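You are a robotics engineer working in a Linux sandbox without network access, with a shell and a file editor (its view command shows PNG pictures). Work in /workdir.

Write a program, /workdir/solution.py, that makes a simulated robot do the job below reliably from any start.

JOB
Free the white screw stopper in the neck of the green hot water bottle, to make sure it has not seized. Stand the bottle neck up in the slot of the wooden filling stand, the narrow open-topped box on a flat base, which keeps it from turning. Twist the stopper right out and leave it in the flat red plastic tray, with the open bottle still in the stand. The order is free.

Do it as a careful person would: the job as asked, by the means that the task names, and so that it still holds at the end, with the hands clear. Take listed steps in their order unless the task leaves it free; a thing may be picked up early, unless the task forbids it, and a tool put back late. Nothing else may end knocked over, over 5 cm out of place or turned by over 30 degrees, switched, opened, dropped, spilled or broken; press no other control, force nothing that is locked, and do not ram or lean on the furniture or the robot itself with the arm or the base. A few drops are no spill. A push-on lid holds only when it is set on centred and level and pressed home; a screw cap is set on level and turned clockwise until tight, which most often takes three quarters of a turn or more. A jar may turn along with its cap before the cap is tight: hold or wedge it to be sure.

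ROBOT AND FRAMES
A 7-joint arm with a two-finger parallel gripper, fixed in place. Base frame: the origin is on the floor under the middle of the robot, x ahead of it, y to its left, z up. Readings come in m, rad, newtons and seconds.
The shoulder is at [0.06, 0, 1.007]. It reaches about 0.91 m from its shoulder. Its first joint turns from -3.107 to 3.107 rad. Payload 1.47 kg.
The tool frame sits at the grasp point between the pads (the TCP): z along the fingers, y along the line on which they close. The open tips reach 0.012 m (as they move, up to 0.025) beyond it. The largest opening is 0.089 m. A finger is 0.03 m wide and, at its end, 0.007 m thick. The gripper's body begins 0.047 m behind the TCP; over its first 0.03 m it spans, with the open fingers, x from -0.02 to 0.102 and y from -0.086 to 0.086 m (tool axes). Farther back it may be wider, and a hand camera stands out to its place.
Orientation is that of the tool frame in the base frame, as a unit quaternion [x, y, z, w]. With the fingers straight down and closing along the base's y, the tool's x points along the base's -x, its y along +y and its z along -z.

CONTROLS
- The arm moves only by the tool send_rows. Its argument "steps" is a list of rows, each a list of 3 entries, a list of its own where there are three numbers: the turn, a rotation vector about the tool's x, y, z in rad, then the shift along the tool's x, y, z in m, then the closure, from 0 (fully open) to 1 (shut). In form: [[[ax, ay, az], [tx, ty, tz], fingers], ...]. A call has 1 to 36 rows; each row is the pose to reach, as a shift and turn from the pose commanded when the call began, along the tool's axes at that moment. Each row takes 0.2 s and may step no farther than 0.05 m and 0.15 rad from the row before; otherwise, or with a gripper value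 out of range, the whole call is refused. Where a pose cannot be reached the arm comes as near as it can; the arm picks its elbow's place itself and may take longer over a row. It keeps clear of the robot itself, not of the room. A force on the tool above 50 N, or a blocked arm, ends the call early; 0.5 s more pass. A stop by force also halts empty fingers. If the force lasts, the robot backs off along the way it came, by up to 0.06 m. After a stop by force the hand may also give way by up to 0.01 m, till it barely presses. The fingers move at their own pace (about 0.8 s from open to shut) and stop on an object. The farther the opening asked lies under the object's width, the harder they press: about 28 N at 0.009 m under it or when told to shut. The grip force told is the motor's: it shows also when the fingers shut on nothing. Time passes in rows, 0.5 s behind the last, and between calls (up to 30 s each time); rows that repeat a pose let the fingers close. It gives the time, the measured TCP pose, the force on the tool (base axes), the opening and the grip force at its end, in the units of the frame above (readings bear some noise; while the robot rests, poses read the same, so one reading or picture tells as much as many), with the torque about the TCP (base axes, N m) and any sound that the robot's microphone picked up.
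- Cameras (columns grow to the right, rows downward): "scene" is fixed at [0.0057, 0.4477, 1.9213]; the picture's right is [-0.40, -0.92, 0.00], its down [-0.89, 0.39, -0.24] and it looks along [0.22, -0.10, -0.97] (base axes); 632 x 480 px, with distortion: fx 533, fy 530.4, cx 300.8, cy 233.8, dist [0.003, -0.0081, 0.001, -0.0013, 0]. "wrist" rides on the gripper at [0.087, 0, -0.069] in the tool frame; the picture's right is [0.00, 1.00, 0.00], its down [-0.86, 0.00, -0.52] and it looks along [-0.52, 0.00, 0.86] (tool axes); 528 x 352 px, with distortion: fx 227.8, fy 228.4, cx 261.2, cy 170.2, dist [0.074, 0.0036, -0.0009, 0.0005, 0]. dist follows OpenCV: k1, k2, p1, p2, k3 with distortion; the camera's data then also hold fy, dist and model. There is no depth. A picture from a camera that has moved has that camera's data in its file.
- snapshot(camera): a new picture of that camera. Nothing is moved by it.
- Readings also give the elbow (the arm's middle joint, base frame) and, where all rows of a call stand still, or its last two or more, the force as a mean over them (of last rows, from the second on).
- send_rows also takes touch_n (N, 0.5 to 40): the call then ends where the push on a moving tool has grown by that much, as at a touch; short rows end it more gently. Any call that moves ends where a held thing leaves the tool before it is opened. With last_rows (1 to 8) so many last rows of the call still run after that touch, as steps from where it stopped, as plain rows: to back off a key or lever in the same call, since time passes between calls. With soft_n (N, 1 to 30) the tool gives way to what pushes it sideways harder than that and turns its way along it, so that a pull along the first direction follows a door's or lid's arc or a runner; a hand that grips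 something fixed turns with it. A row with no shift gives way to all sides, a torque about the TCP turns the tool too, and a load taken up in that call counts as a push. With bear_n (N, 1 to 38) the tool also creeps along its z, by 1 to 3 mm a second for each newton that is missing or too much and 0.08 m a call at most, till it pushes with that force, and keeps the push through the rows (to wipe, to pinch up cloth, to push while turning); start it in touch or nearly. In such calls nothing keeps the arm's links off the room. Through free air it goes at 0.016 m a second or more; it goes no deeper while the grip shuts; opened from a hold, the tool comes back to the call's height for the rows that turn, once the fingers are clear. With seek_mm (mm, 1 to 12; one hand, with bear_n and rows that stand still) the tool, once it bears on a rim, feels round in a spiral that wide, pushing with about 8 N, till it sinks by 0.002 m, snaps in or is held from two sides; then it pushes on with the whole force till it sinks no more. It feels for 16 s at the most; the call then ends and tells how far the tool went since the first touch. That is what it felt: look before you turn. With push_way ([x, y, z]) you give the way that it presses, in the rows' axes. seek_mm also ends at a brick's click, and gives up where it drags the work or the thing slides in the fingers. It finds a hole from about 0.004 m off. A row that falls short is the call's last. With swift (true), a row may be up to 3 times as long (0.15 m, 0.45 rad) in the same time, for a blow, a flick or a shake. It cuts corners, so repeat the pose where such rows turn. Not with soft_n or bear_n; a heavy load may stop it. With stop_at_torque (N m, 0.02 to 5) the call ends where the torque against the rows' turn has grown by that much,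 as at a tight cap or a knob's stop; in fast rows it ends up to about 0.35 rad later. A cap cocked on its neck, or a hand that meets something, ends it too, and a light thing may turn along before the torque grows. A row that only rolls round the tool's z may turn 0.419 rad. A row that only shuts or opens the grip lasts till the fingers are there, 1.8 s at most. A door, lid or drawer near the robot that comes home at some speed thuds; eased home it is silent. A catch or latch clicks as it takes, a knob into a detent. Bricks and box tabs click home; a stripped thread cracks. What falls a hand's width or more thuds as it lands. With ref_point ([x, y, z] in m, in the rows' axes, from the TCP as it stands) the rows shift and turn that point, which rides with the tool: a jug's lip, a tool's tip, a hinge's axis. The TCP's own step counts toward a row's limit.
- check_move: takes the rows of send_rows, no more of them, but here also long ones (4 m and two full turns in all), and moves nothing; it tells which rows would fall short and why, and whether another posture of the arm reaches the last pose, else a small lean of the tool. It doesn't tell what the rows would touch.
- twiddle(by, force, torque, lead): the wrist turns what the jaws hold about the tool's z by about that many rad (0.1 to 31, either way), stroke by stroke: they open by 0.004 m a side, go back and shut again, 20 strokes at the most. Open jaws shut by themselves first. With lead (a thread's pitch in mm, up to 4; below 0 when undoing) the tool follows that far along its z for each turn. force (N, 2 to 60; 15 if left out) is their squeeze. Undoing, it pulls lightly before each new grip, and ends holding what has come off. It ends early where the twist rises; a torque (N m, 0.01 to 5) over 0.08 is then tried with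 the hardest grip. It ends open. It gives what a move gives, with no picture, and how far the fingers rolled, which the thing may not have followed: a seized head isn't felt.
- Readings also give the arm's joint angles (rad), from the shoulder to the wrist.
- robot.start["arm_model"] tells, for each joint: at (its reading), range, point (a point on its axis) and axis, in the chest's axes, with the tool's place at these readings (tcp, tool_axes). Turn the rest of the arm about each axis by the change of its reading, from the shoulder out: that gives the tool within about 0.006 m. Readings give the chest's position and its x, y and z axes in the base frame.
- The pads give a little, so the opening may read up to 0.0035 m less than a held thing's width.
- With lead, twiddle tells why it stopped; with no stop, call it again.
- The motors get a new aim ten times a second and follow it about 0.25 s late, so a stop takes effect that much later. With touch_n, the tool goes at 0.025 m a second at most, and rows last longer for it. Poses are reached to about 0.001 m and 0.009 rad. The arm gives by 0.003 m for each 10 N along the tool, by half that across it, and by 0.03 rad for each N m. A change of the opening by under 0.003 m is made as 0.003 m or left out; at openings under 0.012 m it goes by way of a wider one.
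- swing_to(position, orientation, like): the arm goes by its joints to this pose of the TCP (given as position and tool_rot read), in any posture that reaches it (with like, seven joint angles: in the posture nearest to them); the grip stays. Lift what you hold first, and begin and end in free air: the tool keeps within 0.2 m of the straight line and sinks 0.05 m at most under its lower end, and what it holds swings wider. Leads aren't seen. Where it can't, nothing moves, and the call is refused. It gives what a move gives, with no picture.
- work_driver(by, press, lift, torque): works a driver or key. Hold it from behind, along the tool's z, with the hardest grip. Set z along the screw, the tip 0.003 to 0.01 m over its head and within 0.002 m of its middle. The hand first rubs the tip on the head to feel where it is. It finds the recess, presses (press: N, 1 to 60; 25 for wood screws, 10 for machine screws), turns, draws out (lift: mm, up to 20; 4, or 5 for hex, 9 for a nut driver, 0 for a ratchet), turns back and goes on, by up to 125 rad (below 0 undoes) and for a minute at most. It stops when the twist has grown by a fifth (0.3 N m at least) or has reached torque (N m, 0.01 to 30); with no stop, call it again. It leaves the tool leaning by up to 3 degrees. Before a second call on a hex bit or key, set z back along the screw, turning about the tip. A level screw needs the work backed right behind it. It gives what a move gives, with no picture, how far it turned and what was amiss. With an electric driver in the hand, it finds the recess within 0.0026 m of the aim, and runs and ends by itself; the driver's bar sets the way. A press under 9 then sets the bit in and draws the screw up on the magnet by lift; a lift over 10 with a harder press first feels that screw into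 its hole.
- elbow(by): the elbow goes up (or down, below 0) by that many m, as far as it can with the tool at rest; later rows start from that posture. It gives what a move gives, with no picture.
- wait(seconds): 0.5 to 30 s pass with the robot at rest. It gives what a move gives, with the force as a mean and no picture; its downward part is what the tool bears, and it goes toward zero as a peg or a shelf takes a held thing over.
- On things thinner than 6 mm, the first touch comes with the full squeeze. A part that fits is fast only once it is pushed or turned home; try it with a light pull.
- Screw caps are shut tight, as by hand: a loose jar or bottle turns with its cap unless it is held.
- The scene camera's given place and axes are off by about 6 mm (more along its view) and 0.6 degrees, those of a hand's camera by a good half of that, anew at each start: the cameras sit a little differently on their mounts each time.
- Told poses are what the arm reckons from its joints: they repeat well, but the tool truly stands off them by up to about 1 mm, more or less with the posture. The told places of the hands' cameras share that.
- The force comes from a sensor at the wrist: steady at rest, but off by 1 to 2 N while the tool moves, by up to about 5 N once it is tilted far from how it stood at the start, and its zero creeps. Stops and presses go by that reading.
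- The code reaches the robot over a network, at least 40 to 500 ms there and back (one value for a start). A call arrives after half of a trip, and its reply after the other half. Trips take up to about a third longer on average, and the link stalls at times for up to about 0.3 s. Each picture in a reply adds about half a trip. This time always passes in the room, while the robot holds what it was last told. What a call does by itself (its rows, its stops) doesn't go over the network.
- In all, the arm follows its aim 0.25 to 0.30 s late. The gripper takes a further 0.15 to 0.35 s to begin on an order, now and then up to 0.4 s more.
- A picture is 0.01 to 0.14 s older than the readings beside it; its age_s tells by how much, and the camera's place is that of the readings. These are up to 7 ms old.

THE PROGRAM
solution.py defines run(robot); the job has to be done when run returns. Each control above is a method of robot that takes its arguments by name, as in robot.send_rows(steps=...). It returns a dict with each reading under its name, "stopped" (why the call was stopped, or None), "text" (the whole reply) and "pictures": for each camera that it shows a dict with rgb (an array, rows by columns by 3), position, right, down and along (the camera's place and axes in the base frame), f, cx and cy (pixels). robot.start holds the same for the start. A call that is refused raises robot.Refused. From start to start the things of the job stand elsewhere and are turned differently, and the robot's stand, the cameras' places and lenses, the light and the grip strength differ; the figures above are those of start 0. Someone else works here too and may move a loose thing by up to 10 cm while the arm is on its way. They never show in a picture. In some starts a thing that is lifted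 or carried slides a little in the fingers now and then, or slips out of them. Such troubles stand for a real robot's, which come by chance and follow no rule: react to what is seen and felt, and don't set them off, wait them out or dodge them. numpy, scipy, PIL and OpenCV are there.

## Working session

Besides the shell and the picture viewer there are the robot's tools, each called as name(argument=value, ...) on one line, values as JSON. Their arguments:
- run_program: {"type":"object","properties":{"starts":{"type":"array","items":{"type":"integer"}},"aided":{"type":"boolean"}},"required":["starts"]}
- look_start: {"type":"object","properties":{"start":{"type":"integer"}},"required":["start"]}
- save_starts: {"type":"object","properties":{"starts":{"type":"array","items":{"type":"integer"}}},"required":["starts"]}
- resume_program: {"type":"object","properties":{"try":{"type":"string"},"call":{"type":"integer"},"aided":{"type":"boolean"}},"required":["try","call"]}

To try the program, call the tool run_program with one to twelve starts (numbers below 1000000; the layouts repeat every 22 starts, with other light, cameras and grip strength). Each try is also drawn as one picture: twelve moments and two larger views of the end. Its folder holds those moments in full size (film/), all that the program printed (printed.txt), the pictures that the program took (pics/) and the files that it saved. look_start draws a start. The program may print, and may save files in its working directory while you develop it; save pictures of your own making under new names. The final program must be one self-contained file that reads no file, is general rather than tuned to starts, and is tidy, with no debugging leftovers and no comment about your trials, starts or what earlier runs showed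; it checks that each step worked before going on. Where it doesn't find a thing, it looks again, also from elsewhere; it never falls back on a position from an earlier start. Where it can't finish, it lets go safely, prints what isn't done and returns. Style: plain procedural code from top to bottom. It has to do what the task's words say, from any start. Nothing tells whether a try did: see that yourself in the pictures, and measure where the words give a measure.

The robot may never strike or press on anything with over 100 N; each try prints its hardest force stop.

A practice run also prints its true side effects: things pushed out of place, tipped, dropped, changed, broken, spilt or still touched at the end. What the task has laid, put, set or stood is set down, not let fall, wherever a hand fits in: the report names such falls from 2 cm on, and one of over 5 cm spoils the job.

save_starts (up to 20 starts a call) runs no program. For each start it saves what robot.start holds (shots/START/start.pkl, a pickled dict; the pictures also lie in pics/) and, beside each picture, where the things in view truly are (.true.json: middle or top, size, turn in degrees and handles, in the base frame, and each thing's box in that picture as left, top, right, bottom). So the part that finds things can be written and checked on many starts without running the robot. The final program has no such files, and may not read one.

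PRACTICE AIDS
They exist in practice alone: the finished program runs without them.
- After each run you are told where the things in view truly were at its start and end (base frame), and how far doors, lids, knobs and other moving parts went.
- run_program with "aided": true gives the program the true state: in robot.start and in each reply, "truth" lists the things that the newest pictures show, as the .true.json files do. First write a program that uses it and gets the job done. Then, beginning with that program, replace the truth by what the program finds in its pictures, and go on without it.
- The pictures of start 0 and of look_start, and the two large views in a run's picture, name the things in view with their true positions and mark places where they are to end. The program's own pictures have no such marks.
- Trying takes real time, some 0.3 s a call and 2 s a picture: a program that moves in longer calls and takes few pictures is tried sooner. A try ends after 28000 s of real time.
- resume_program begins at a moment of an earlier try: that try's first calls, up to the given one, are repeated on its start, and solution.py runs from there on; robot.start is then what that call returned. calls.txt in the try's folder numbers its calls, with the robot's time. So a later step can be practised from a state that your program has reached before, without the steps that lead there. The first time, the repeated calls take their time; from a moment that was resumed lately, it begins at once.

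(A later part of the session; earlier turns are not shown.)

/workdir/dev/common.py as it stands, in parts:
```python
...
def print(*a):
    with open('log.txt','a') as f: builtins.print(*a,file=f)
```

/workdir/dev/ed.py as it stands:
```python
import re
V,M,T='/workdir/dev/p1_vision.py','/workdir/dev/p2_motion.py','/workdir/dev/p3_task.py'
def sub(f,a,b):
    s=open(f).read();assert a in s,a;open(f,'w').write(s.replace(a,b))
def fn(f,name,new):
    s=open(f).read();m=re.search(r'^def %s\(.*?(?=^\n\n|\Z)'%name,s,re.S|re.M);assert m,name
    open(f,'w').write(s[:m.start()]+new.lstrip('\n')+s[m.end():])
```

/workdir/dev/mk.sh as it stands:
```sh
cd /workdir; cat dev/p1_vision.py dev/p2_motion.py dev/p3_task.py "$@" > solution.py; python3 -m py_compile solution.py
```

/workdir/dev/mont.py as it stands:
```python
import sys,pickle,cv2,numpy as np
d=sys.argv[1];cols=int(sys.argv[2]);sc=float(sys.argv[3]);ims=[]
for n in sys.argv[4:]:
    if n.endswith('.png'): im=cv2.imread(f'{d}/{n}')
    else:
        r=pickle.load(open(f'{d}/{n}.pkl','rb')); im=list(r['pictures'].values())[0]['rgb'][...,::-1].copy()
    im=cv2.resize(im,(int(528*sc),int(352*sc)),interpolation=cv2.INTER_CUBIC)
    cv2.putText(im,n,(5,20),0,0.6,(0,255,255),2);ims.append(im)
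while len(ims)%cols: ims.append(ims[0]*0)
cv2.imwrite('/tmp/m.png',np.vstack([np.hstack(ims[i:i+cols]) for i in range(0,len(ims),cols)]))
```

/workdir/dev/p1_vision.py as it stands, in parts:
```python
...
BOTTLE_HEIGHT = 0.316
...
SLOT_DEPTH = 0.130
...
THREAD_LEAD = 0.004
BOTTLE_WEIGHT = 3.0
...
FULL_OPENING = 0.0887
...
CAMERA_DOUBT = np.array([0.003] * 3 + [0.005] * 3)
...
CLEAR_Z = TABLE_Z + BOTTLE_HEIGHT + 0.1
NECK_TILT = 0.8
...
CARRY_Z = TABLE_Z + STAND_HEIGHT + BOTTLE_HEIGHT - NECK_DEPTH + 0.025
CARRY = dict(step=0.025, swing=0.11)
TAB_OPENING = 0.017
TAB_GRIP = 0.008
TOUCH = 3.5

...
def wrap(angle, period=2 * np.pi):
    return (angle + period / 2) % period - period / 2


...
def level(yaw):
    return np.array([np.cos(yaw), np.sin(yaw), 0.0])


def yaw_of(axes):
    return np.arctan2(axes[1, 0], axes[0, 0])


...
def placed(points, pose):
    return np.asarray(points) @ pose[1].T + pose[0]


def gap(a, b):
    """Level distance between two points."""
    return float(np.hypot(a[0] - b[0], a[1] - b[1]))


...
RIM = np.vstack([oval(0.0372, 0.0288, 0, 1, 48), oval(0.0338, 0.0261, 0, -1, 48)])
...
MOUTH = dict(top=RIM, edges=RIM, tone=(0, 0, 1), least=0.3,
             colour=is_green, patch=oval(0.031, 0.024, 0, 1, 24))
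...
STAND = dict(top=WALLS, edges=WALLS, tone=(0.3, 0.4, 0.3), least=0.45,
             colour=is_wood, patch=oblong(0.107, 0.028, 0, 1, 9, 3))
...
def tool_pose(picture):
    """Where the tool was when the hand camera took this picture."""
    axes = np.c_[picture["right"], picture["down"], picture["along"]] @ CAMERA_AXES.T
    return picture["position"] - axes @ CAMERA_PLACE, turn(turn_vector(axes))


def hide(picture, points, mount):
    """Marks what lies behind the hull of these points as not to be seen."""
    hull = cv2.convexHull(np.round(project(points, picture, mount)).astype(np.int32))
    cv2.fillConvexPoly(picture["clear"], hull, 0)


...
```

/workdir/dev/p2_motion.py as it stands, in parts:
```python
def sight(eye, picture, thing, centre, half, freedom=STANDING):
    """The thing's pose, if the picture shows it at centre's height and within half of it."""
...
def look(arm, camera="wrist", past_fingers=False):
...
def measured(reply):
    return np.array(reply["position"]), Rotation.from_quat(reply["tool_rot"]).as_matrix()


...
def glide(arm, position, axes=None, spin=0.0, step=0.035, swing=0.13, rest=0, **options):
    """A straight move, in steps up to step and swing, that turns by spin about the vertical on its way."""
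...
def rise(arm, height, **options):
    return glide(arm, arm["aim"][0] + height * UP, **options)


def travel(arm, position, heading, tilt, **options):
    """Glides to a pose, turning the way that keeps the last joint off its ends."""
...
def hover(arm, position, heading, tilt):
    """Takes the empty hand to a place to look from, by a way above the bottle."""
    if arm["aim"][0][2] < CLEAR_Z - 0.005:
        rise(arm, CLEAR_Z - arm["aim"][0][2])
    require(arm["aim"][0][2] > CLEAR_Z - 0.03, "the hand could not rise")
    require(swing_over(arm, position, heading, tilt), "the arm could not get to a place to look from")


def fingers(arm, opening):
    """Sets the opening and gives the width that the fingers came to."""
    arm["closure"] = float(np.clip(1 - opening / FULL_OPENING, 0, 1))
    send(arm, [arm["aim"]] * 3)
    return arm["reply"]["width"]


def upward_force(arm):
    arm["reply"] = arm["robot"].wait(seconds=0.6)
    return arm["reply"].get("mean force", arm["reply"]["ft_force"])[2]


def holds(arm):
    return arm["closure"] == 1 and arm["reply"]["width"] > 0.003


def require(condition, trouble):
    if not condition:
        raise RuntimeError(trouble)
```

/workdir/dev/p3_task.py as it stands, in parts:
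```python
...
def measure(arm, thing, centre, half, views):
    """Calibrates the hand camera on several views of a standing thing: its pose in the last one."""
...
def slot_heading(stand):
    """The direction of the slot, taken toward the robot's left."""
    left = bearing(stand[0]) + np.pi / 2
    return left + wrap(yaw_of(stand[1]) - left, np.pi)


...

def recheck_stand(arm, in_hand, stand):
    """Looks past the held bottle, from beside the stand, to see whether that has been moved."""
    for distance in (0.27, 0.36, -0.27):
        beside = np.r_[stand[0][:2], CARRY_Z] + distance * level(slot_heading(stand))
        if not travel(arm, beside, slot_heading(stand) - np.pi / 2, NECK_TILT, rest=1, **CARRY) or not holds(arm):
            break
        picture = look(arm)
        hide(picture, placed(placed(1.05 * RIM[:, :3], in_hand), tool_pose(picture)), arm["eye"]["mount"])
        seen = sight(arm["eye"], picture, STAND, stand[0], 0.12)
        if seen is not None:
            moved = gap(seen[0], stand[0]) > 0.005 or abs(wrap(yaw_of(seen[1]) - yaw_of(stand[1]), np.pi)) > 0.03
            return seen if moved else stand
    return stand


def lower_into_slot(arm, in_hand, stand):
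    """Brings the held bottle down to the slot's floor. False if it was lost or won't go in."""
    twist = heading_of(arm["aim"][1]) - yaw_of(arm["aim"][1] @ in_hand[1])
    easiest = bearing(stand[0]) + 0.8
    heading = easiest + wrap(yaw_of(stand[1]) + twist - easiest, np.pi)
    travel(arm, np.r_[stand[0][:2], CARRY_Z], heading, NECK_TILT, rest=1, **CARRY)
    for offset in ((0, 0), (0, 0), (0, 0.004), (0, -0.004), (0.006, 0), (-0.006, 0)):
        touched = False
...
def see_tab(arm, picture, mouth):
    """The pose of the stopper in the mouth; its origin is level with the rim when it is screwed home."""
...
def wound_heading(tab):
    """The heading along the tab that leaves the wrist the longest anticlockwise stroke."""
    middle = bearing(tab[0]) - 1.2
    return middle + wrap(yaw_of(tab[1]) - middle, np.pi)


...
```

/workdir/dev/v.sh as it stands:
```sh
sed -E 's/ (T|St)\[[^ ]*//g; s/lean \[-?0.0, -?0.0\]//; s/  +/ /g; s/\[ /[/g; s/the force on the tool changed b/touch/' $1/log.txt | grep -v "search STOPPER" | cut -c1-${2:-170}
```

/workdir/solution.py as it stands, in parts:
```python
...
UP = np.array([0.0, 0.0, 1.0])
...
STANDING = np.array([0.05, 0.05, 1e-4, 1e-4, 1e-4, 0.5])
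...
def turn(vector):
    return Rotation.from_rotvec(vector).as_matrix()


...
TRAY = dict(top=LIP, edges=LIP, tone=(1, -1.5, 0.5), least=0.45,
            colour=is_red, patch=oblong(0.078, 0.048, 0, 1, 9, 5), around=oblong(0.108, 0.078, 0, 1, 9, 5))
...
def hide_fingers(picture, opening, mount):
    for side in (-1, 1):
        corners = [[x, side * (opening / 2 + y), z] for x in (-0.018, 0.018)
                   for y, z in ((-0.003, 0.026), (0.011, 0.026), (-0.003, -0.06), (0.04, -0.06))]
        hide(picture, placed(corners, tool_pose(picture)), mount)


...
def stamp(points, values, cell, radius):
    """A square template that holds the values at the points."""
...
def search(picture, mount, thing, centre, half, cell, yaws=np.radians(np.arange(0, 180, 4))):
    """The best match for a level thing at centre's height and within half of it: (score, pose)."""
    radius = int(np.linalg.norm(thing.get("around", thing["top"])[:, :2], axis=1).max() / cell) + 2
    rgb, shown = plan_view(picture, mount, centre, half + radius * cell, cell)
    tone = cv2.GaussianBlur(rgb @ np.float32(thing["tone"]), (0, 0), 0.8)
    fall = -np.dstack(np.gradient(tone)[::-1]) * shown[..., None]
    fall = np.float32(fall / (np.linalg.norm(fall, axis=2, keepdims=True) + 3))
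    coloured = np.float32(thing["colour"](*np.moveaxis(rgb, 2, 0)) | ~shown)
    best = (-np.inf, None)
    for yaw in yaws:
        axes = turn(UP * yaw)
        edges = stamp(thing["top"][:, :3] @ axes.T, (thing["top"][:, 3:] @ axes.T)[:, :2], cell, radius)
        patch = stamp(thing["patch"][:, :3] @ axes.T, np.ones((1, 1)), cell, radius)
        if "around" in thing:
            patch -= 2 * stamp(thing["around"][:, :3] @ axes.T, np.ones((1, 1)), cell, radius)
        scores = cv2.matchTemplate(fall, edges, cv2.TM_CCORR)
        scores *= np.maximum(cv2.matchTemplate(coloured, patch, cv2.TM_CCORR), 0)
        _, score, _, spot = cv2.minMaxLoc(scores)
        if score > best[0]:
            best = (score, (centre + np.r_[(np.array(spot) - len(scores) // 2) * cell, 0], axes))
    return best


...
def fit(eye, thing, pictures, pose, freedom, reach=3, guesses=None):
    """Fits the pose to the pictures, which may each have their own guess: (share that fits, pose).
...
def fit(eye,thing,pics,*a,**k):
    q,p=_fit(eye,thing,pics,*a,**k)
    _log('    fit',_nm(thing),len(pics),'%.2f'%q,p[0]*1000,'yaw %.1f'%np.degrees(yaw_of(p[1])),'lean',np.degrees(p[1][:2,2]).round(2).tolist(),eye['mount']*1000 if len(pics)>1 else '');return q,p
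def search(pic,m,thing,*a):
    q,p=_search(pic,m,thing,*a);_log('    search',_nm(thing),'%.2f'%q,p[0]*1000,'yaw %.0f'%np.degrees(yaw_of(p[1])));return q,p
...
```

```bash
cd /workdir && for s in 12 13 14 15 16 17 18 19 22 23 24 25; do echo "== $s $(grep -o ' St\[[^]]*\]' runs/010_start$s/log.txt | tail -1)"; grep "fit STAND" runs/010_start$s/log.txt | tail -2 | cut -c14-52 | tr '\n' ' '; echo; done; for s in 14 17; do sh dev/v.sh runs/010_start$s 150 | grep -v "search" | tail -16; done
```

```text
== 12  St[368,368,794]
 1 0.94 [366.4 367.  868. ] yaw 135.2 l  1 0.93 [367.4 366.  868. ] yaw 135.6 l 
== 13  St[332,403,794]
 1 0.82 [330.6 404.8 868. ] yaw 135.0 l  1 0.94 [331.2 402.6 868. ] yaw 135.1 l 
== 14  St[368,368,794]
 1 0.88 [366.9 366.6 868. ] yaw 135.5 l  1 1.00 [371.2 363.2 868. ] yaw 135.4 l 
== 15  St[403,332,794]
 1 0.93 [403.1 330.8 868. ] yaw 135.4 l  1 0.96 [405.3 328.9 868. ] yaw 135.5 l 
== 16  St[332,474,794]
 1 0.88 [332.2 475.5 868. ] yaw 135.5 l  1 0.98 [335.4 474.7 868. ] yaw 135.7 l 
== 17  St[403,403,794]
 1 0.81 [403.9 404.5 868. ] yaw 135.0 l  1 0.96 [405.5 401.4 868. ] yaw 134.9 l 
== 18  St[403,403,794]
 1 0.98 [404.  402.4 868. ] yaw 134.9 l  1 0.87 [405.3 399.6 868. ] yaw 135.2 l 
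== 19  St[332,403,794]
 1 0.91 [331.  402.1 868. ] yaw 135.0 l  1 0.97 [332.1 400.2 868. ] yaw 135.0 l 
== 22  St[368,368,794]
 1 0.88 [367.5 367.  868. ] yaw 135.1 l  1 0.97 [370.2 364.1 868. ] yaw 135.1 l 
== 23  St[403,403,794]
 1 0.84 [403.3 404.1 868. ] yaw 135.2 l  1 0.98 [404.9 401.  867.9] yaw 135.2 l 
== 24  St[368,438,794]
 1 0.77 [366.9 441.1 868. ] yaw 135.1 l  1 0.91 [366.2 439.5 868. ] yaw 135.1 l 
== 25  St[368,438,794]
 1 0.88 [367.2 438.7 868. ] yaw 135.6 l  1 0.99 [373.5 434.  868. ] yaw 135.4 l 
51 upward_force<unscrew t 98.7 [370.3 363.2 1065.5] F [-0.1 0.1 0.5] w 0.0169 j3,7 -0.014 0.63 B[371,364,896]y-42t0 S[371,364,1032]y-167t0
52 fingers<unscrew t 100.6 [370.3 363.3 1065.4] F [-0.1 0.3 0.5] w 0.0061 j3,7 -0.014 0.63 B[371,364,896]y-42t0 S[371,364,1032]y-166t0
53 rise<unscrew t 106.0 [370.4 363.1 1067.2] F [0.6 -0.2 -0.1] w 0.0061 j3,7 0.037 -2.496 B[371,364,896]y-42t0 S[370,363,1033]y12t0
54 rise<unscrew t 107.4 [369.8 363. 1073.8] F [0.7 -0.4 0.2] w 0.0061 j3,7 0.037 -2.494 B[371,365,896]y-42t0 S[370,363,1040]y12t0
55 upward_force<unscrew t 108.6 [369.7 362.9 1073.5] F [0.6 -0.3 0.3] w 0.0061 j3,7 0.037 -2.494 B[371,365,896]y-42t0 S[370,363,1039]y12t0
56 rise<unscrew t 111.0 [370.1 363.1 1138.8] F [0.4 -0.1 -0.4] w 0.0061 j3,7 0.047 -2.492 B[371,365,896]y-42t0 S[370,363,1102]y12t0
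57 travel<set_in_tray t 118.5 [575.9 210.4 1108. ] F [0.1 -0.2 -0.4] w 0.0061 j3,7 -0.379 0.956 B[371,365,896]y-42t0 S[576,211,1061]y143t0
58 snap wrist set_in_tray B[371,365,896]y-42t0 S[576,211,1061]y143t0
 fit TRAY 1 1.00 [573.7 210.3 740. ] yaw 135.2 
59 set_in_tray t 121.3 [573.9 210.2 919.4] F [0.2 0. 0.3] w 0.0061 j3,7 -0.339 0.942 B[371,365,896]y-42t0 S[574,211,872]y143t0
60 snap wrist set_in_tray B[371,365,896]y-42t0 S[574,211,872]y143t0
61 set_in_tray t 123.9 [574.4 210.6 809.7] F [0.3 -0.1 -0.3] w 0.0061 j3,7 -0.33 0.883 B[371,365,896]y-42t0 S[574,211,763]y143t0
62 rise<set_in_tray t 125.7 [573.8 210.9 800.2] F [0.5 -0.1 0.5] w 0.0061 j3,7 -0.323 0.878 stopped in row 6: touchy B[371,365,896]y-42t0 S[574,211,75
63 fingers<set_in_tray t 127.5 [573.8 210.9 800.2] F [0.4 -0.1 0.1] w 0.0349 j3,7 -0.323 0.878 B[371,365,896]y-42t0 S[574,211,753]y143t0
64 rise<set_in_tray t 130.2 [572.8 210.6 950. ] F [0. 0.4 -0.4] w 0.0349 j3,7 -0.36 0.949 B[371,365,896]y-42t0 S[574,211,753]y143t0
65 snap wrist set_in_tray B[371,365,896]y-42t0 S[574,211,753]y143t0
55 upward_force<unscrew t 102.5 [403. 404.9 1065.1] F [0.2 -0. 0.1] w 0.0168 j3,7 0.141 0.668 B[402,404,896]y-42t0 S[402,404,1032]y-167t0
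56 fingers<unscrew t 104.3 [403.2 404.7 1064.9] F [0.4 -0.5 0.2] w 0.0059 j3,7 0.141 0.668 B[402,404,896]y-42t0 S[402,405,1032]y-168t0
57 rise<unscrew t 109.8 [402.7 404.8 1067.1] F [0.1 -0.4 0.1] w 0.0059 j3,7 0.408 -2.473 B[403,405,896]y-42t0 S[403,405,1034]y14t0
58 rise<unscrew t 111.3 [402.7 404.7 1073.6] F [0.1 0. -0.1] w 0.0059 j3,7 0.408 -2.471 B[403,405,896]y-42t0 S[403,405,1040]y14t0
59 upward_force<unscrew t 112.5 [402.8 404.7 1073.5] F [0.1 -0.1 -0.1] w 0.0059 j3,7 0.408 -2.471 B[403,405,896]y-42t0 S[403,405,1040]y14t0
60 rise<unscrew t 115.0 [402.6 404.7 1138. ] F [0. -0.1 -0.1] w 0.0059 j3,7 0.33 -2.475 B[403,405,896]y-42t0 S[403,405,1104]y14t0
61 travel<set_in_tray t 122.6 [610.2 234.7 1109.2] F [0. 0.1 -0.3] w 0.0059 j3,7 -0.215 1.04 B[403,405,896]y-42t0 S[609,235,1073]y141t0
62 snap wrist set_in_tray B[403,405,896]y-42t0 S[609,235,1073]y141t0
 fit TRAY 1 1.00 [611.2 246.7 740. ] yaw 134.6 
63 set_in_tray t 125.5 [610.8 246.8 920.5] F [0.1 -0.1 -0.1] w 0.0059 j3,7 -0.244 1.031 B[403,405,896]y-42t0 S[610,247,872]y141t0
64 snap wrist set_in_tray B[403,405,896]y-42t0 S[610,247,872]y141t0
65 set_in_tray t 128.2 [611.4 247.1 811. ] F [0.2 -0.2 -0.2] w 0.0059 j3,7 -0.215 1.009 B[403,405,896]y-42t0 S[611,248,763]y141t0
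66 rise<set_in_tray t 130.0 [612. 247.1 801.1] F [-0.1 0.1 1.1] w 0.0059 j3,7 -0.211 1.007 stopped in row 6: touchy B[403,405,896]y-42t0 S[611,247,753
67 fingers<set_in_tray t 131.7 [612. 247.1 801.1] F [0. 0.1 0.4] w 0.0347 j3,7 -0.211 1.005 B[403,405,896]y-42t0 S[611,247,753]y141t0
68 rise<set_in_tray t 134.3 [611.4 247. 951. ] F [0.2 -0.1 0.1] w 0.0347 j3,7 -0.232 1.04 B[403,405,896]y-42t0 S[611,247,753]y141t0
69 snap wrist set_in_tray B[403,405,896]y-42t0 S[611,247,753]y141t0
```

```bash
cd /workdir && cat > dev/t_depth.py <<'E'


def run(robot):
    arm = dict(robot=robot, reply=robot.start, aim=measured(robot.start), closure=1-0.017/FULL_OPENING,
               eye=dict(mount=np.zeros(6), certainty=np.diag(CAMERA_DOUBT ** -2.0)))
    top = arm["aim"][0].copy()
    for opening in (0.017, 0.0135, 0.010):
        fingers(arm, opening)
        rise(arm, -0.025, step=0.002, touch_n=2)
        print(opening, arm["reply"]["width"], arm["reply"]["position"], arm["reply"]["ft_force"], arm["reply"]["stopped"])
        glide(arm, top, step=0.005)
    print(arm["reply"].keys())
E
sh dev/mk.sh dev/t_depth.py; sed -n '36,40p;49,52p' runs/009_start3/calls.txt | cut -c1-100
```

```text
36 75.0 s send_rows
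37 77.2 s send_rows
38 78.6 s wait
39 80.4 s send_rows
40 87.7 s send_rows
49 107.5 s send_rows
50 109.7 s send_rows
51 111.1 s wait
52 112.9 s send_rows
```

resume_program(try="009_start3", call=38)

```text
start 3: the program ran to its end; ended at 98 s after 9 calls; force stops 0; side effects: hottie/cap is still touched; picture: runs/011_start3/film.png
truly, at the start (base frame, m): hot water bottle middle [0.127, 0.559, 0.878], turned 168.0 degrees; filling stand slot top [0.368, 0.439, 0.738], turned -45.0 degrees; hot water bottle stopper middle [0.127, 0.559, 1.011], turned 168.0 degrees; finished plaques tray middle [0.573, 0.282, 0.73], turned -45.0 degrees
truly, at the end (base frame, m): hot water bottle middle [0.365, 0.439, 0.896], turned 135.0 degrees; hot water bottle stopper middle [0.365, 0.439, 1.029], turned 135.0 degrees; filling stand middle [0.368, 0.439, 0.794], turned -45.0 degrees; stacking ring middle [0.474, 0.573, 0.729], turned -45.0 degrees; stacking ring middle [0.565, 0.481, 0.729], turned -45.0 degrees; letter block middle [0.24, 0.693, 0.745], turned -42.0 degrees; letter block middle [0.281, 0.734, 0.745], turned -45.0 degrees
0.017 0.0165 [0.365, 0.4386, 1.0553] [-0.1, 0.1, 0.4] stopped in row 7: the force on the tool changed by as much as was asked; the commanded pose now lies on the row's line, as far along as the tool got
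0.0135 0.0132 [0.3648, 0.4383, 1.0489] [0.1, 0.0, -0.1] stopped in row 11: the force on the tool changed by as much as was asked; the commanded pose now lies on the row's line, as far along as the tool got
0.01 0.0092 [0.3645, 0.4377, 1.0427] [0.6, 0.3, 0.1] stopped in row 14: the force on the tool changed by as much as was asked; the commanded pose now lies on the row's line, as far along as the tool got
dict_keys(['stopped', 'text', 't', 'position', 'tool_rot', 'ft_force', 'wrist_torque', 'width', 'grip_force', 'joint angles', 'elbow', "joints allow a turn about the tool's z of", 'chest position', 'chest axes', 'pictures'])
```

resume_program(try="009_start3", call=51)

```text
start 3: the program ran to its end; ended at 130 s after 9 calls; force stops 0; side effects: none; picture: runs/012_start3/film.png
truly, at the start (base frame, m): hot water bottle middle [0.127, 0.559, 0.878], turned 168.0 degrees; filling stand slot top [0.368, 0.439, 0.738], turned -45.0 degrees; hot water bottle stopper middle [0.127, 0.559, 1.011], turned 168.0 degrees; finished plaques tray middle [0.573, 0.282, 0.73], turned -45.0 degrees
truly, at the end (base frame, m): hot water bottle middle [0.365, 0.44, 0.896], turned 138.0 degrees; hot water bottle stopper middle [0.365, 0.44, 1.032], turned 19.0 degrees; finished plaques tray middle [0.573, 0.282, 0.73], turned -45.0 degrees; filling stand middle [0.368, 0.439, 0.794], turned -45.0 degrees; stacking ring middle [0.474, 0.573, 0.729], turned -45.0 degrees; stacking ring middle [0.565, 0.481, 0.729], turned -45.0 degrees; letter block middle [0.24, 0.693, 0.745], turned -42.0 degrees; letter block middle [0.281, 0.734, 0.745], turned -45.0 degrees
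0.017 0.0168 [0.365, 0.4394, 1.0568] [0.1, -0.1, 0.1] stopped in row 8: the force on the tool changed by as much as was asked; the commanded pose now lies on the row's line, as far along as the tool got
0.0135 0.0137 [0.3642, 0.4381, 1.0522] [-0.1, 0.4, 0.6] stopped in row 11: the force on the tool changed by as much as was asked; the commanded pose now lies on the row's line, as far along as the tool got
0.01 0.0095 [0.3651, 0.4386, 1.0458] [0.0, 0.1, 0.3] stopped in row 14: the force on the tool changed by as much as was asked; the commanded pose now lies on the row's line, as far along as the tool got
dict_keys(['stopped', 'text', 't', 'position', 'tool_rot', 'ft_force', 'wrist_torque', 'width', 'grip_force', 'joint angles', 'elbow', "joints allow a turn about the tool's z of", 'chest position', 'chest axes', 'pictures'])
```

```bash
cd /workdir && cat > /tmp/e.py <<'E'
import sys; sys.path.insert(0,'dev')
from ed import *
sub(V,'''    coloured = np.float32(thing["colour"](*np.moveaxis(rgb, 2, 0)) | ~shown)
''','''    coloured = thing["colour"](*np.moveaxis(rgb, 2, 0))
''')
sub(V,'''        if "around" in thing:
            patch -= 2 * stamp(thing["around"][:, :3] @ axes.T, np.ones((1, 1)), cell, radius)
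        scores = cv2.matchTemplate(fall, edges, cv2.TM_CCORR)
        scores *= np.maximum(cv2.matchTemplate(coloured, patch, cv2.TM_CCORR), 0)
''','''        tint = cv2.matchTemplate(np.float32(coloured | ~shown), patch, cv2.TM_CCORR)
        if "around" in thing:
            around = stamp(thing["around"][:, :3] @ axes.T, np.ones((1, 1)), cell, radius)
            tint -= 2 * cv2.matchTemplate(np.float32(coloured & shown), around, cv2.TM_CCORR)
        scores = cv2.matchTemplate(fall, edges, cv2.TM_CCORR) * np.maximum(tint, 0)
''')
E
python3 /tmp/e.py; sh dev/mk.sh; cat > dev/ld.py <<'E'
import sys,pickle,re,glob,numpy as np
sys.path.insert(0,'/workdir')
from solution import *
np.set_printoptions(precision=1,suppress=True,linewidth=200)
def load(d,n,mount=np.zeros(6),fing=True):
    r=pickle.load(open('%s/%03d.pkl'%(d,n),'rb'));cam=list(r['pictures'])[0]
    p=dict(r['pictures'][cam],camera=cam);p['clear']=np.ones(p['rgb'].shape[:2],np.uint8)
    if cam=='wrist':
        p['clear'][-20:]=0
        if fing: hide_fingers(p,width(d,n),mount)
    return p
def lines(d): return open(d+'/log.txt').read().split('\n')
def width(d,n):
    w=0.0887
    for l in lines(d):
        m=re.match(r'(\d+) .* w ([\d.]+)',l)
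        if m and int(m[1])<n: w=float(m[2])
    return w
def snaps(d,who): return [int(l.split()[0]) for l in lines(d) if ' snap ' in l and who in l]
def eye_of(d,n=999):
    m=np.zeros(6)
    for l in lines(d):
        if re.match(r'\d+ ',l) and int(l.split()[0])>=n: break
        if re.match(r'\s+fit \w+ [2-9]',l): m=np.array(l[l.rfind('[')+1:l.rfind(']')].split(),float)/1000
    return dict(mount=m,certainty=np.diag(CAMERA_DOUBT**-2.0))
def truth(d,key,n=999):
    out=None
    for l in lines(d):
        if re.match(r'\d+ ',l) and int(l.split()[0])>n: break
        m=re.search(r' %s\[(-?\d+),(-?\d+),(-?\d+)\]y(-?\d+)'%key,l)
        if m: out=(np.array(m.groups()[:3],float)/1000,turn(UP*np.radians(float(m[4]))))
    return out
E
cat > /tmp/t.py <<'E'
import sys; sys.path.insert(0,'dev')
from ld import *
for d in sorted(glob.glob('runs/010_*')):
    eye=eye_of(d);T=truth(d,'T');c=np.r_[T[0][:2],0.74];o=[]
    for n in snaps(d,'set_in_tray')[1:]:
        p=load(d,n,eye['mount'])
        px=(p['position'][2]-0.74)/p['f']
        s,g=search(p,eye['mount'],TRAY,c+[0.03,0.02,0],0.13,px);q,g=fit(eye,TRAY,[p],g,STANDING)
        o.append('%.2f %.2f %s'%(s,q,(g[0]-c)[:2]*1000))
    print(d[-2:],*o)
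E
python3 /tmp/t.py; python3 dev/mont.py runs/010_start22 3 0.9 024 027 030 032 060 065
```

```text
12 0.61 0.98 [-0.7 -1.7] 0.80 1.00 [-0.7 -1.5]
13 0.59 0.93 [0.1 1.1] 0.75 1.00 [0.1 1.1]
14 0.58 1.00 [-0.7 -0.4] 0.77 1.00 [-0.8 -0.3]
15 0.60 1.00 [ 0.6 -1.9] 0.81 1.00 [ 0.6 -2. ]
16 0.58 1.00 [1.4 1.4] 0.80 1.00 [1.9 1.5]
17 0.57 0.89 [1.5 0.4] 0.80 1.00 [2.1 0.5]
18 0.61 1.00 [ 1.7 -1.4] 0.82 1.00 [ 1.4 -1.4]
19 0.56 1.00 [-0.2 -1.4] 0.75 1.00 [-0.1 -1.5]
22 0.62 0.92 [-0.2 -1.1] 0.82 1.00 [-0.  -1.1]
23 0.59 1.00 [1.1 0.8] 0.77 1.00 [0.9 0.7]
24 0.56 0.82 [-0.   2.2] 0.75 1.00 [-0.1  2.3]
25 0.60 0.98 [0.5 0.9] 0.78 1.00 [0.4 0.7]
```

View /tmp/m.png

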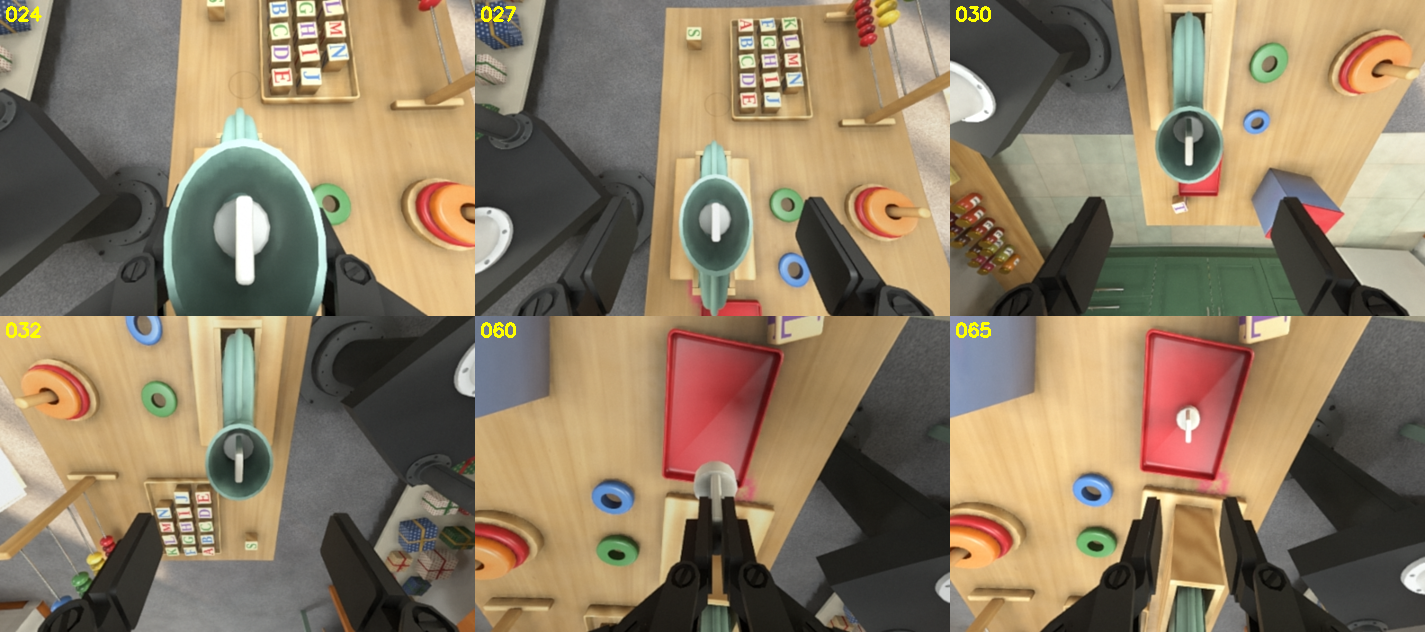

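```bash
cd /workdir && cat > /tmp/e.py <<'E'
import sys; sys.path.insert(0,'dev')
from ed import *
sub(V,'''TAB_OPENING = 0.017
TAB_GRIP = 0.008
''','''TAB_ENTRY = 0.024
TAB_OPENING = 0.0115
''')
fn(T,'recheck_stand','''
def recheck_stand(arm, in_hand, stand):
    """Looks past the held bottle, from beside the stand; a stand that was moved is seen from both ends."""
    sightings = []
    for distance in (0.27, -0.27, 0.37, -0.37):
        beside = np.r_[stand[0][:2], CARRY_Z] + distance * level(slot_heading(stand))
        if not travel(arm, beside, slot_heading(stand) - np.pi / 2, NECK_TILT, rest=1, **CARRY) or not holds(arm):
            break
        picture = look(arm)
        hide(picture, placed(placed(1.05 * RIM[:, :3], in_hand), tool_pose(picture)), arm["eye"]["mount"])
        seen = sight(arm["eye"], picture, STAND, stand[0], 0.12)
        if seen is None:
            continue
        turned = abs(wrap(yaw_of(seen[1]) - yaw_of(stand[1]), np.pi))
        if not sightings and gap(seen[0], stand[0]) < 0.012 and turned < 0.04:
            break
        sightings.append(seen[0])
        stand = (np.mean(sightings, axis=0), seen[1])
        if len(sightings) == 2:
            break
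    return stand
''')
fn(T,'unscrew','''
def grip_tab(arm, mouth, tab, heading):
    """Straddles the tab, slides down it into the narrowing funnel and closes. True if it is held."""
    if not (travel(arm, tab[0] + 0.04 * UP, heading, 0.0) and rise(arm, -0.02, step=0.01, touch_n=TOUCH)):
        return False
    fingers(arm, TAB_OPENING)
    glide(arm, np.r_[tab[0][:2], mouth[0][2] - 0.001], step=0.01, touch_n=TOUCH)
    return 0.003 < fingers(arm, 0) < 0.01


def unscrew(arm, stand):
    """Turns the stopper out, stroke by stroke, and lifts it clear of the bottle."""
    centre = stand[0] + (BOTTLE_HEIGHT - SLOT_DEPTH) * UP
    above = np.r_[centre[:2], CLEAR_Z]
    heading = wound_heading(stand)
    measure(arm, MOUTH, centre, 0.03, [(above, heading + np.pi, 0.0), (above, heading, 0.0)])
    for _ in range(12):
        fingers(arm, TAB_ENTRY)
        hover(arm, above, heading, 0.0)
        picture = look(arm)
        mouth = sight(arm["eye"], picture, MOUTH, centre, 0.03)
        tab = mouth and see_tab(arm, picture, mouth)
        require(tab, "the stopper was not seen in the bottle's neck")
        heading = wound_heading(tab)
        unloaded = upward_force(arm)
        if grip_tab(arm, mouth, tab, heading):
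            stroke = arm["reply"]["joint angles"][6] + 2.5
            rise(arm, THREAD_LEAD * stroke / (2 * np.pi), spin=stroke, swing=0.145, stop_at_torque=1.5)
            rise(arm, 0.006, step=0.004)
            if holds(arm) and upward_force(arm) > unloaded - BOTTLE_WEIGHT / 2:
                rise(arm, CLEAR_Z - arm["aim"][0][2], step=0.015)
                if holds(arm):
                    return
            else:
                rise(arm, -0.006, step=0.004, touch_n=2 * TOUCH)
        fingers(arm, TAB_OPENING)
        rise(arm, CLEAR_Z - arm["aim"][0][2], step=0.02)
    raise RuntimeError("the stopper did not come out")
''')
E
python3 /tmp/e.py; sh dev/mk.sh dev/footer.py
```

```text
(no output)
```

run_program(starts=[14], aided=true)

```text
start 14: the program ran to its end; ended at 139 s after 71 calls; force stops 0; side effects: none; picture: runs/013_start14/film.png
truly, at the start (base frame, m): hot water bottle middle [0.12, 0.491, 0.878], turned -70.0 degrees; filling stand slot top [0.368, 0.368, 0.738], turned -45.0 degrees; hot water bottle stopper middle [0.12, 0.491, 1.011], turned -70.0 degrees; finished plaques tray middle [0.574, 0.211, 0.73], turned -45.0 degrees
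truly, at the end (base frame, m): hot water bottle middle [0.364, 0.364, 0.896], turned -45.0 degrees; hot water bottle stopper middle [0.574, 0.21, 0.753], turned 143.0 degrees; finished plaques tray middle [0.574, 0.212, 0.73], turned -45.0 degrees; letter block middle [0.617, 0.089, 0.74], turned -26.0 degrees; pop-up box lid middle [0.799, 0.332, 0.845], turned to 0.2 degrees (shut 0.0, open 100.0); stacking ring middle [0.566, 0.41, 0.729], turned -45.0 degrees; pop-up box middle [0.799, 0.332, 0.785], turned -60.0 degrees; filling stand middle [0.368, 0.368, 0.794], turned -45.0 degrees; stacking ring middle [0.474, 0.502, 0.729], turned -45.0 degrees
truly, parts that move: pop-up box lid turns from 0 (shut) to 100 (open) degrees: 0.2 at the start, 0.2 to 0.2 on the way, 0.2 at the end
```

```bash
cd /workdir && sh dev/v.sh runs/013_start14 150 | grep -v "search" | grep -A60 "^35 " | cut -c1-140
```

```text
35 fingers<unscrew t 64.2 [367.5 366.9 1136. ] F [0.2 0. -0.1] w 0.0241 j3,7 -0.216 1.641 B[366,366,896]y-45t0 S[366,366,1029]y-45t0
36 swing_over<hover t 65.3 [367.4 366.9 1136. ] F [0.1 0. -0.1] w 0.0241 j3,7 -0.216 1.641 B[366,366,896]y-45t0 S[366,366,1029]y-45t0
37 snap wrist unscrew B[366,366,896]y-45t0 S[366,366,1029]y-45t0
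 fit MOUTH 1 0.79 [365.6 365.1 1054. ] yaw 135.2 
 fit STOPPER 1 1.00 [365.6 365.1 1054.9] yaw 136.0 
38 upward_force<unscrew t 67.1 [367.4 366.9 1136. ] F [0.2 -0. -0.1] w 0.0241 j3,7 -0.216 1.641 B[366,366,896]y-45t0 S[366,366,1029]y-45t0
39 travel<grip_tab t 68.5 [365.4 364.7 1094.4] F [0.3 0. -0.1] w 0.0241 j3,7 -0.206 1.646 B[366,366,896]y-45t0 S[366,366,1029]y-45t0
40 rise<grip_tab t 70.2 [365.2 364.9 1074.2] F [0.3 0.1 -0.3] w 0.0241 j3,7 -0.201 1.648 B[366,366,896]y-45t0 S[366,366,1029]y-45t0
41 fingers<grip_tab t 71.8 [365.1 364.8 1074.6] F [0.3 0. -0.2] w 0.0119 j3,7 -0.201 1.648 B[366,366,896]y-45t0 S[366,366,1029]y-45t0
42 grip_tab<unscrew t 73.5 [365.2 365.1 1052.9] F [0.3 0.2 -0.1] w 0.0119 j3,7 -0.195 1.648 B[366,366,896]y-45t0 S[366,366,1029]y-45t0
43 fingers<grip_tab t 75.2 [365.2 365.2 1052.9] F [0.3 0.1 0.1] w 0.0061 j3,7 -0.197 1.649 B[366,366,896]y-45t0 S[365,365,1029]y-44t0
44 rise<unscrew t 82.0 [365.8 365.4 1055.9] F [1.2 1.7 -0.5] w 0.0061 j3,7 -0.103 -2.503 B[367,367,896]y-42t1 S[366,366,1032]y-166t1
45 rise<unscrew t 83.4 [365.7 364.7 1061.3] F [0.2 0.2 -3.4] w 0.0061 j3,7 -0.103 -2.508 B[365,365,901]y-44t0 S[365,365,1037]y-166t0
46 upward_force<unscrew t 84.6 [365.7 364.7 1061.9] F [0. -0.2 -3.4] w 0.0061 j3,7 -0.103 -2.508 B[365,365,902]y-44t0 S[365,365,1038]y-166t0
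47 rise<unscrew t 86.0 [365.9 364.8 1055.8] F [0.4 -0.2 -2.8] w 0.0061 j3,7 -0.101 -2.508 B[365,365,896]y-44t0 S[365,365,1032]y-166t0
48 fingers<unscrew t 87.7 [365.9 364.8 1055.8] F [0.2 0. -0.8] w 0.0119 j3,7 -0.101 -2.508 B[364,364,896]y-44t0 S[364,364,1032]y-166t0
49 rise<unscrew t 89.7 [365.4 365.6 1136. ] F [0.2 0.1 -0.4] w 0.0119 j3,7 -0.089 -2.508 B[364,364,896]y-44t0 S[364,364,1032]y-166t0
50 fingers<unscrew t 91.3 [365.3 365.6 1136. ] F [0.2 -0. -0.3] w 0.0241 j3,7 -0.089 -2.508 B[364,364,896]y-44t0 S[364,364,1032]y-166t0
51 swing_over<hover t 96.8 [367. 366.7 1135.7] F [0. 0. 0.3] w 0.0241 j3,7 -0.04 1.641 B[364,364,896]y-44t0 S[364,364,1032]y-166t0
52 snap wrist unscrew B[364,364,896]y-44t0 S[364,364,1032]y-166t0
 fit MOUTH 1 0.77 [363.3 363.6 1054. ] yaw 135.0 
 fit STOPPER 1 0.96 [363.3 363.6 1057.2] yaw 14.3 
53 upward_force<unscrew t 98.5 [367. 366.7 1135.7] F [0.1 0.1 0. ] w 0.0241 j3,7 -0.04 1.639 B[364,364,896]y-44t0 S[364,364,1032]y-166t0
54 travel<grip_tab t 101.2 [363.6 363.9 1097.1] F [0.4 0.2 0.1] w 0.0241 j3,7 -0.014 0.625 B[364,364,896]y-44t0 S[364,364,1032]y-166t0
55 rise<grip_tab t 102.9 [363.3 363.8 1077.7] F [0.3 0.1 0. ] w 0.0241 j3,7 -0.012 0.627 B[364,364,896]y-44t0 S[364,364,1032]y-166t0
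56 fingers<grip_tab t 104.7 [363.3 363.8 1077.8] F [0.2 0.1 0.1] w 0.0119 j3,7 -0.012 0.627 B[364,364,896]y-44t0 S[364,364,1032]y-166t0
57 grip_tab<unscrew t 106.5 [362.6 363.4 1052.8] F [0.2 0.5 -0.3] w 0.0119 j3,7 -0.009 0.627 B[364,364,896]y-44t0 S[364,364,1032]y-166t0
58 fingers<grip_tab t 108.1 [362.5 363.6 1052.8] F [0. 0.6 -0.1] w 0.0061 j3,7 -0.009 0.627 B[364,364,896]y-45t0 S[364,364,1032]y-166t0
59 rise<unscrew t 113.5 [363.8 362.8 1055.7] F [1.2 0.4 0.2] w 0.0061 j3,7 0.019 -2.506 B[363,363,896]y-45t0 S[362,363,1035]y13t0
60 rise<unscrew t 115.0 [363.1 363.5 1060.9] F [0.8 0. -0.4] w 0.0061 j3,7 0.021 -2.505 B[363,364,896]y-45t0 S[361,363,1040]y13t0
61 upward_force<unscrew t 116.2 [363.1 363.4 1060.8] F [0.8 0.2 -0.3] w 0.0061 j3,7 0.021 -2.505 B[363,364,896]y-45t0 S[361,363,1040]y13t0
62 rise<unscrew t 118.2 [363.1 363. 1135.8] F [0.2 -0.4 -0.2] w 0.0061 j3,7 0.03 -2.503 B[364,364,896]y-45t0 S[361,363,1115]y13t0
63 travel<set_in_tray t 125.6 [575.1 209.6 1106.9] F [0.5 -0.2 -0.6] w 0.0061 j3,7 -0.38 0.962 B[364,364,896]y-45t0 S[577,209,1086]y143t0
64 snap wrist set_in_tray B[364,364,896]y-45t0 S[577,209,1086]y143t0
 fit TRAY 1 1.00 [573.7 210.6 740.1] yaw 135.1 
65 set_in_tray t 128.5 [573.8 210.7 920.8] F [0.6 -0.2 -0.2] w 0.0061 j3,7 -0.339 0.953 B[364,364,896]y-45t0 S[575,210,900]y143t0
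66 snap wrist set_in_tray B[364,364,896]y-45t0 S[575,210,900]y143t0
 fit TRAY 1 1.00 [573.2 210.6 740.1] yaw 135.1 
67 set_in_tray t 131.2 [572.5 211. 810. ] F [0.2 0. -0.4] w 0.0061 j3,7 -0.335 0.892 B[364,364,896]y-45t0 S[574,210,789]y143t0
68 rise<set_in_tray t 134.3 [573.8 210.9 774. ] F [0.3 0.2 0.5] w 0.0061 j3,7 -0.309 0.873 stopped in row 13: touch B[364,364,896]y-45t0 S[5
69 fingers<set_in_tray t 136.2 [573.1 211.2 774.1] F [0.4 0.3 0.1] w 0.0349 j3,7 -0.305 0.869 B[364,364,896]y-45t0 S[574,210,753]y143t0
70 rise<set_in_tray t 138.8 [573.3 210.5 924.6] F [0.4 -0.3 0.1] w 0.0349 j3,7 -0.354 0.944 B[364,364,896]y-45t0 S[574,210,753]y143t0
71 snap wrist set_in_tray B[364,364,896]y-45t0 S[574,210,753]y143t0
```

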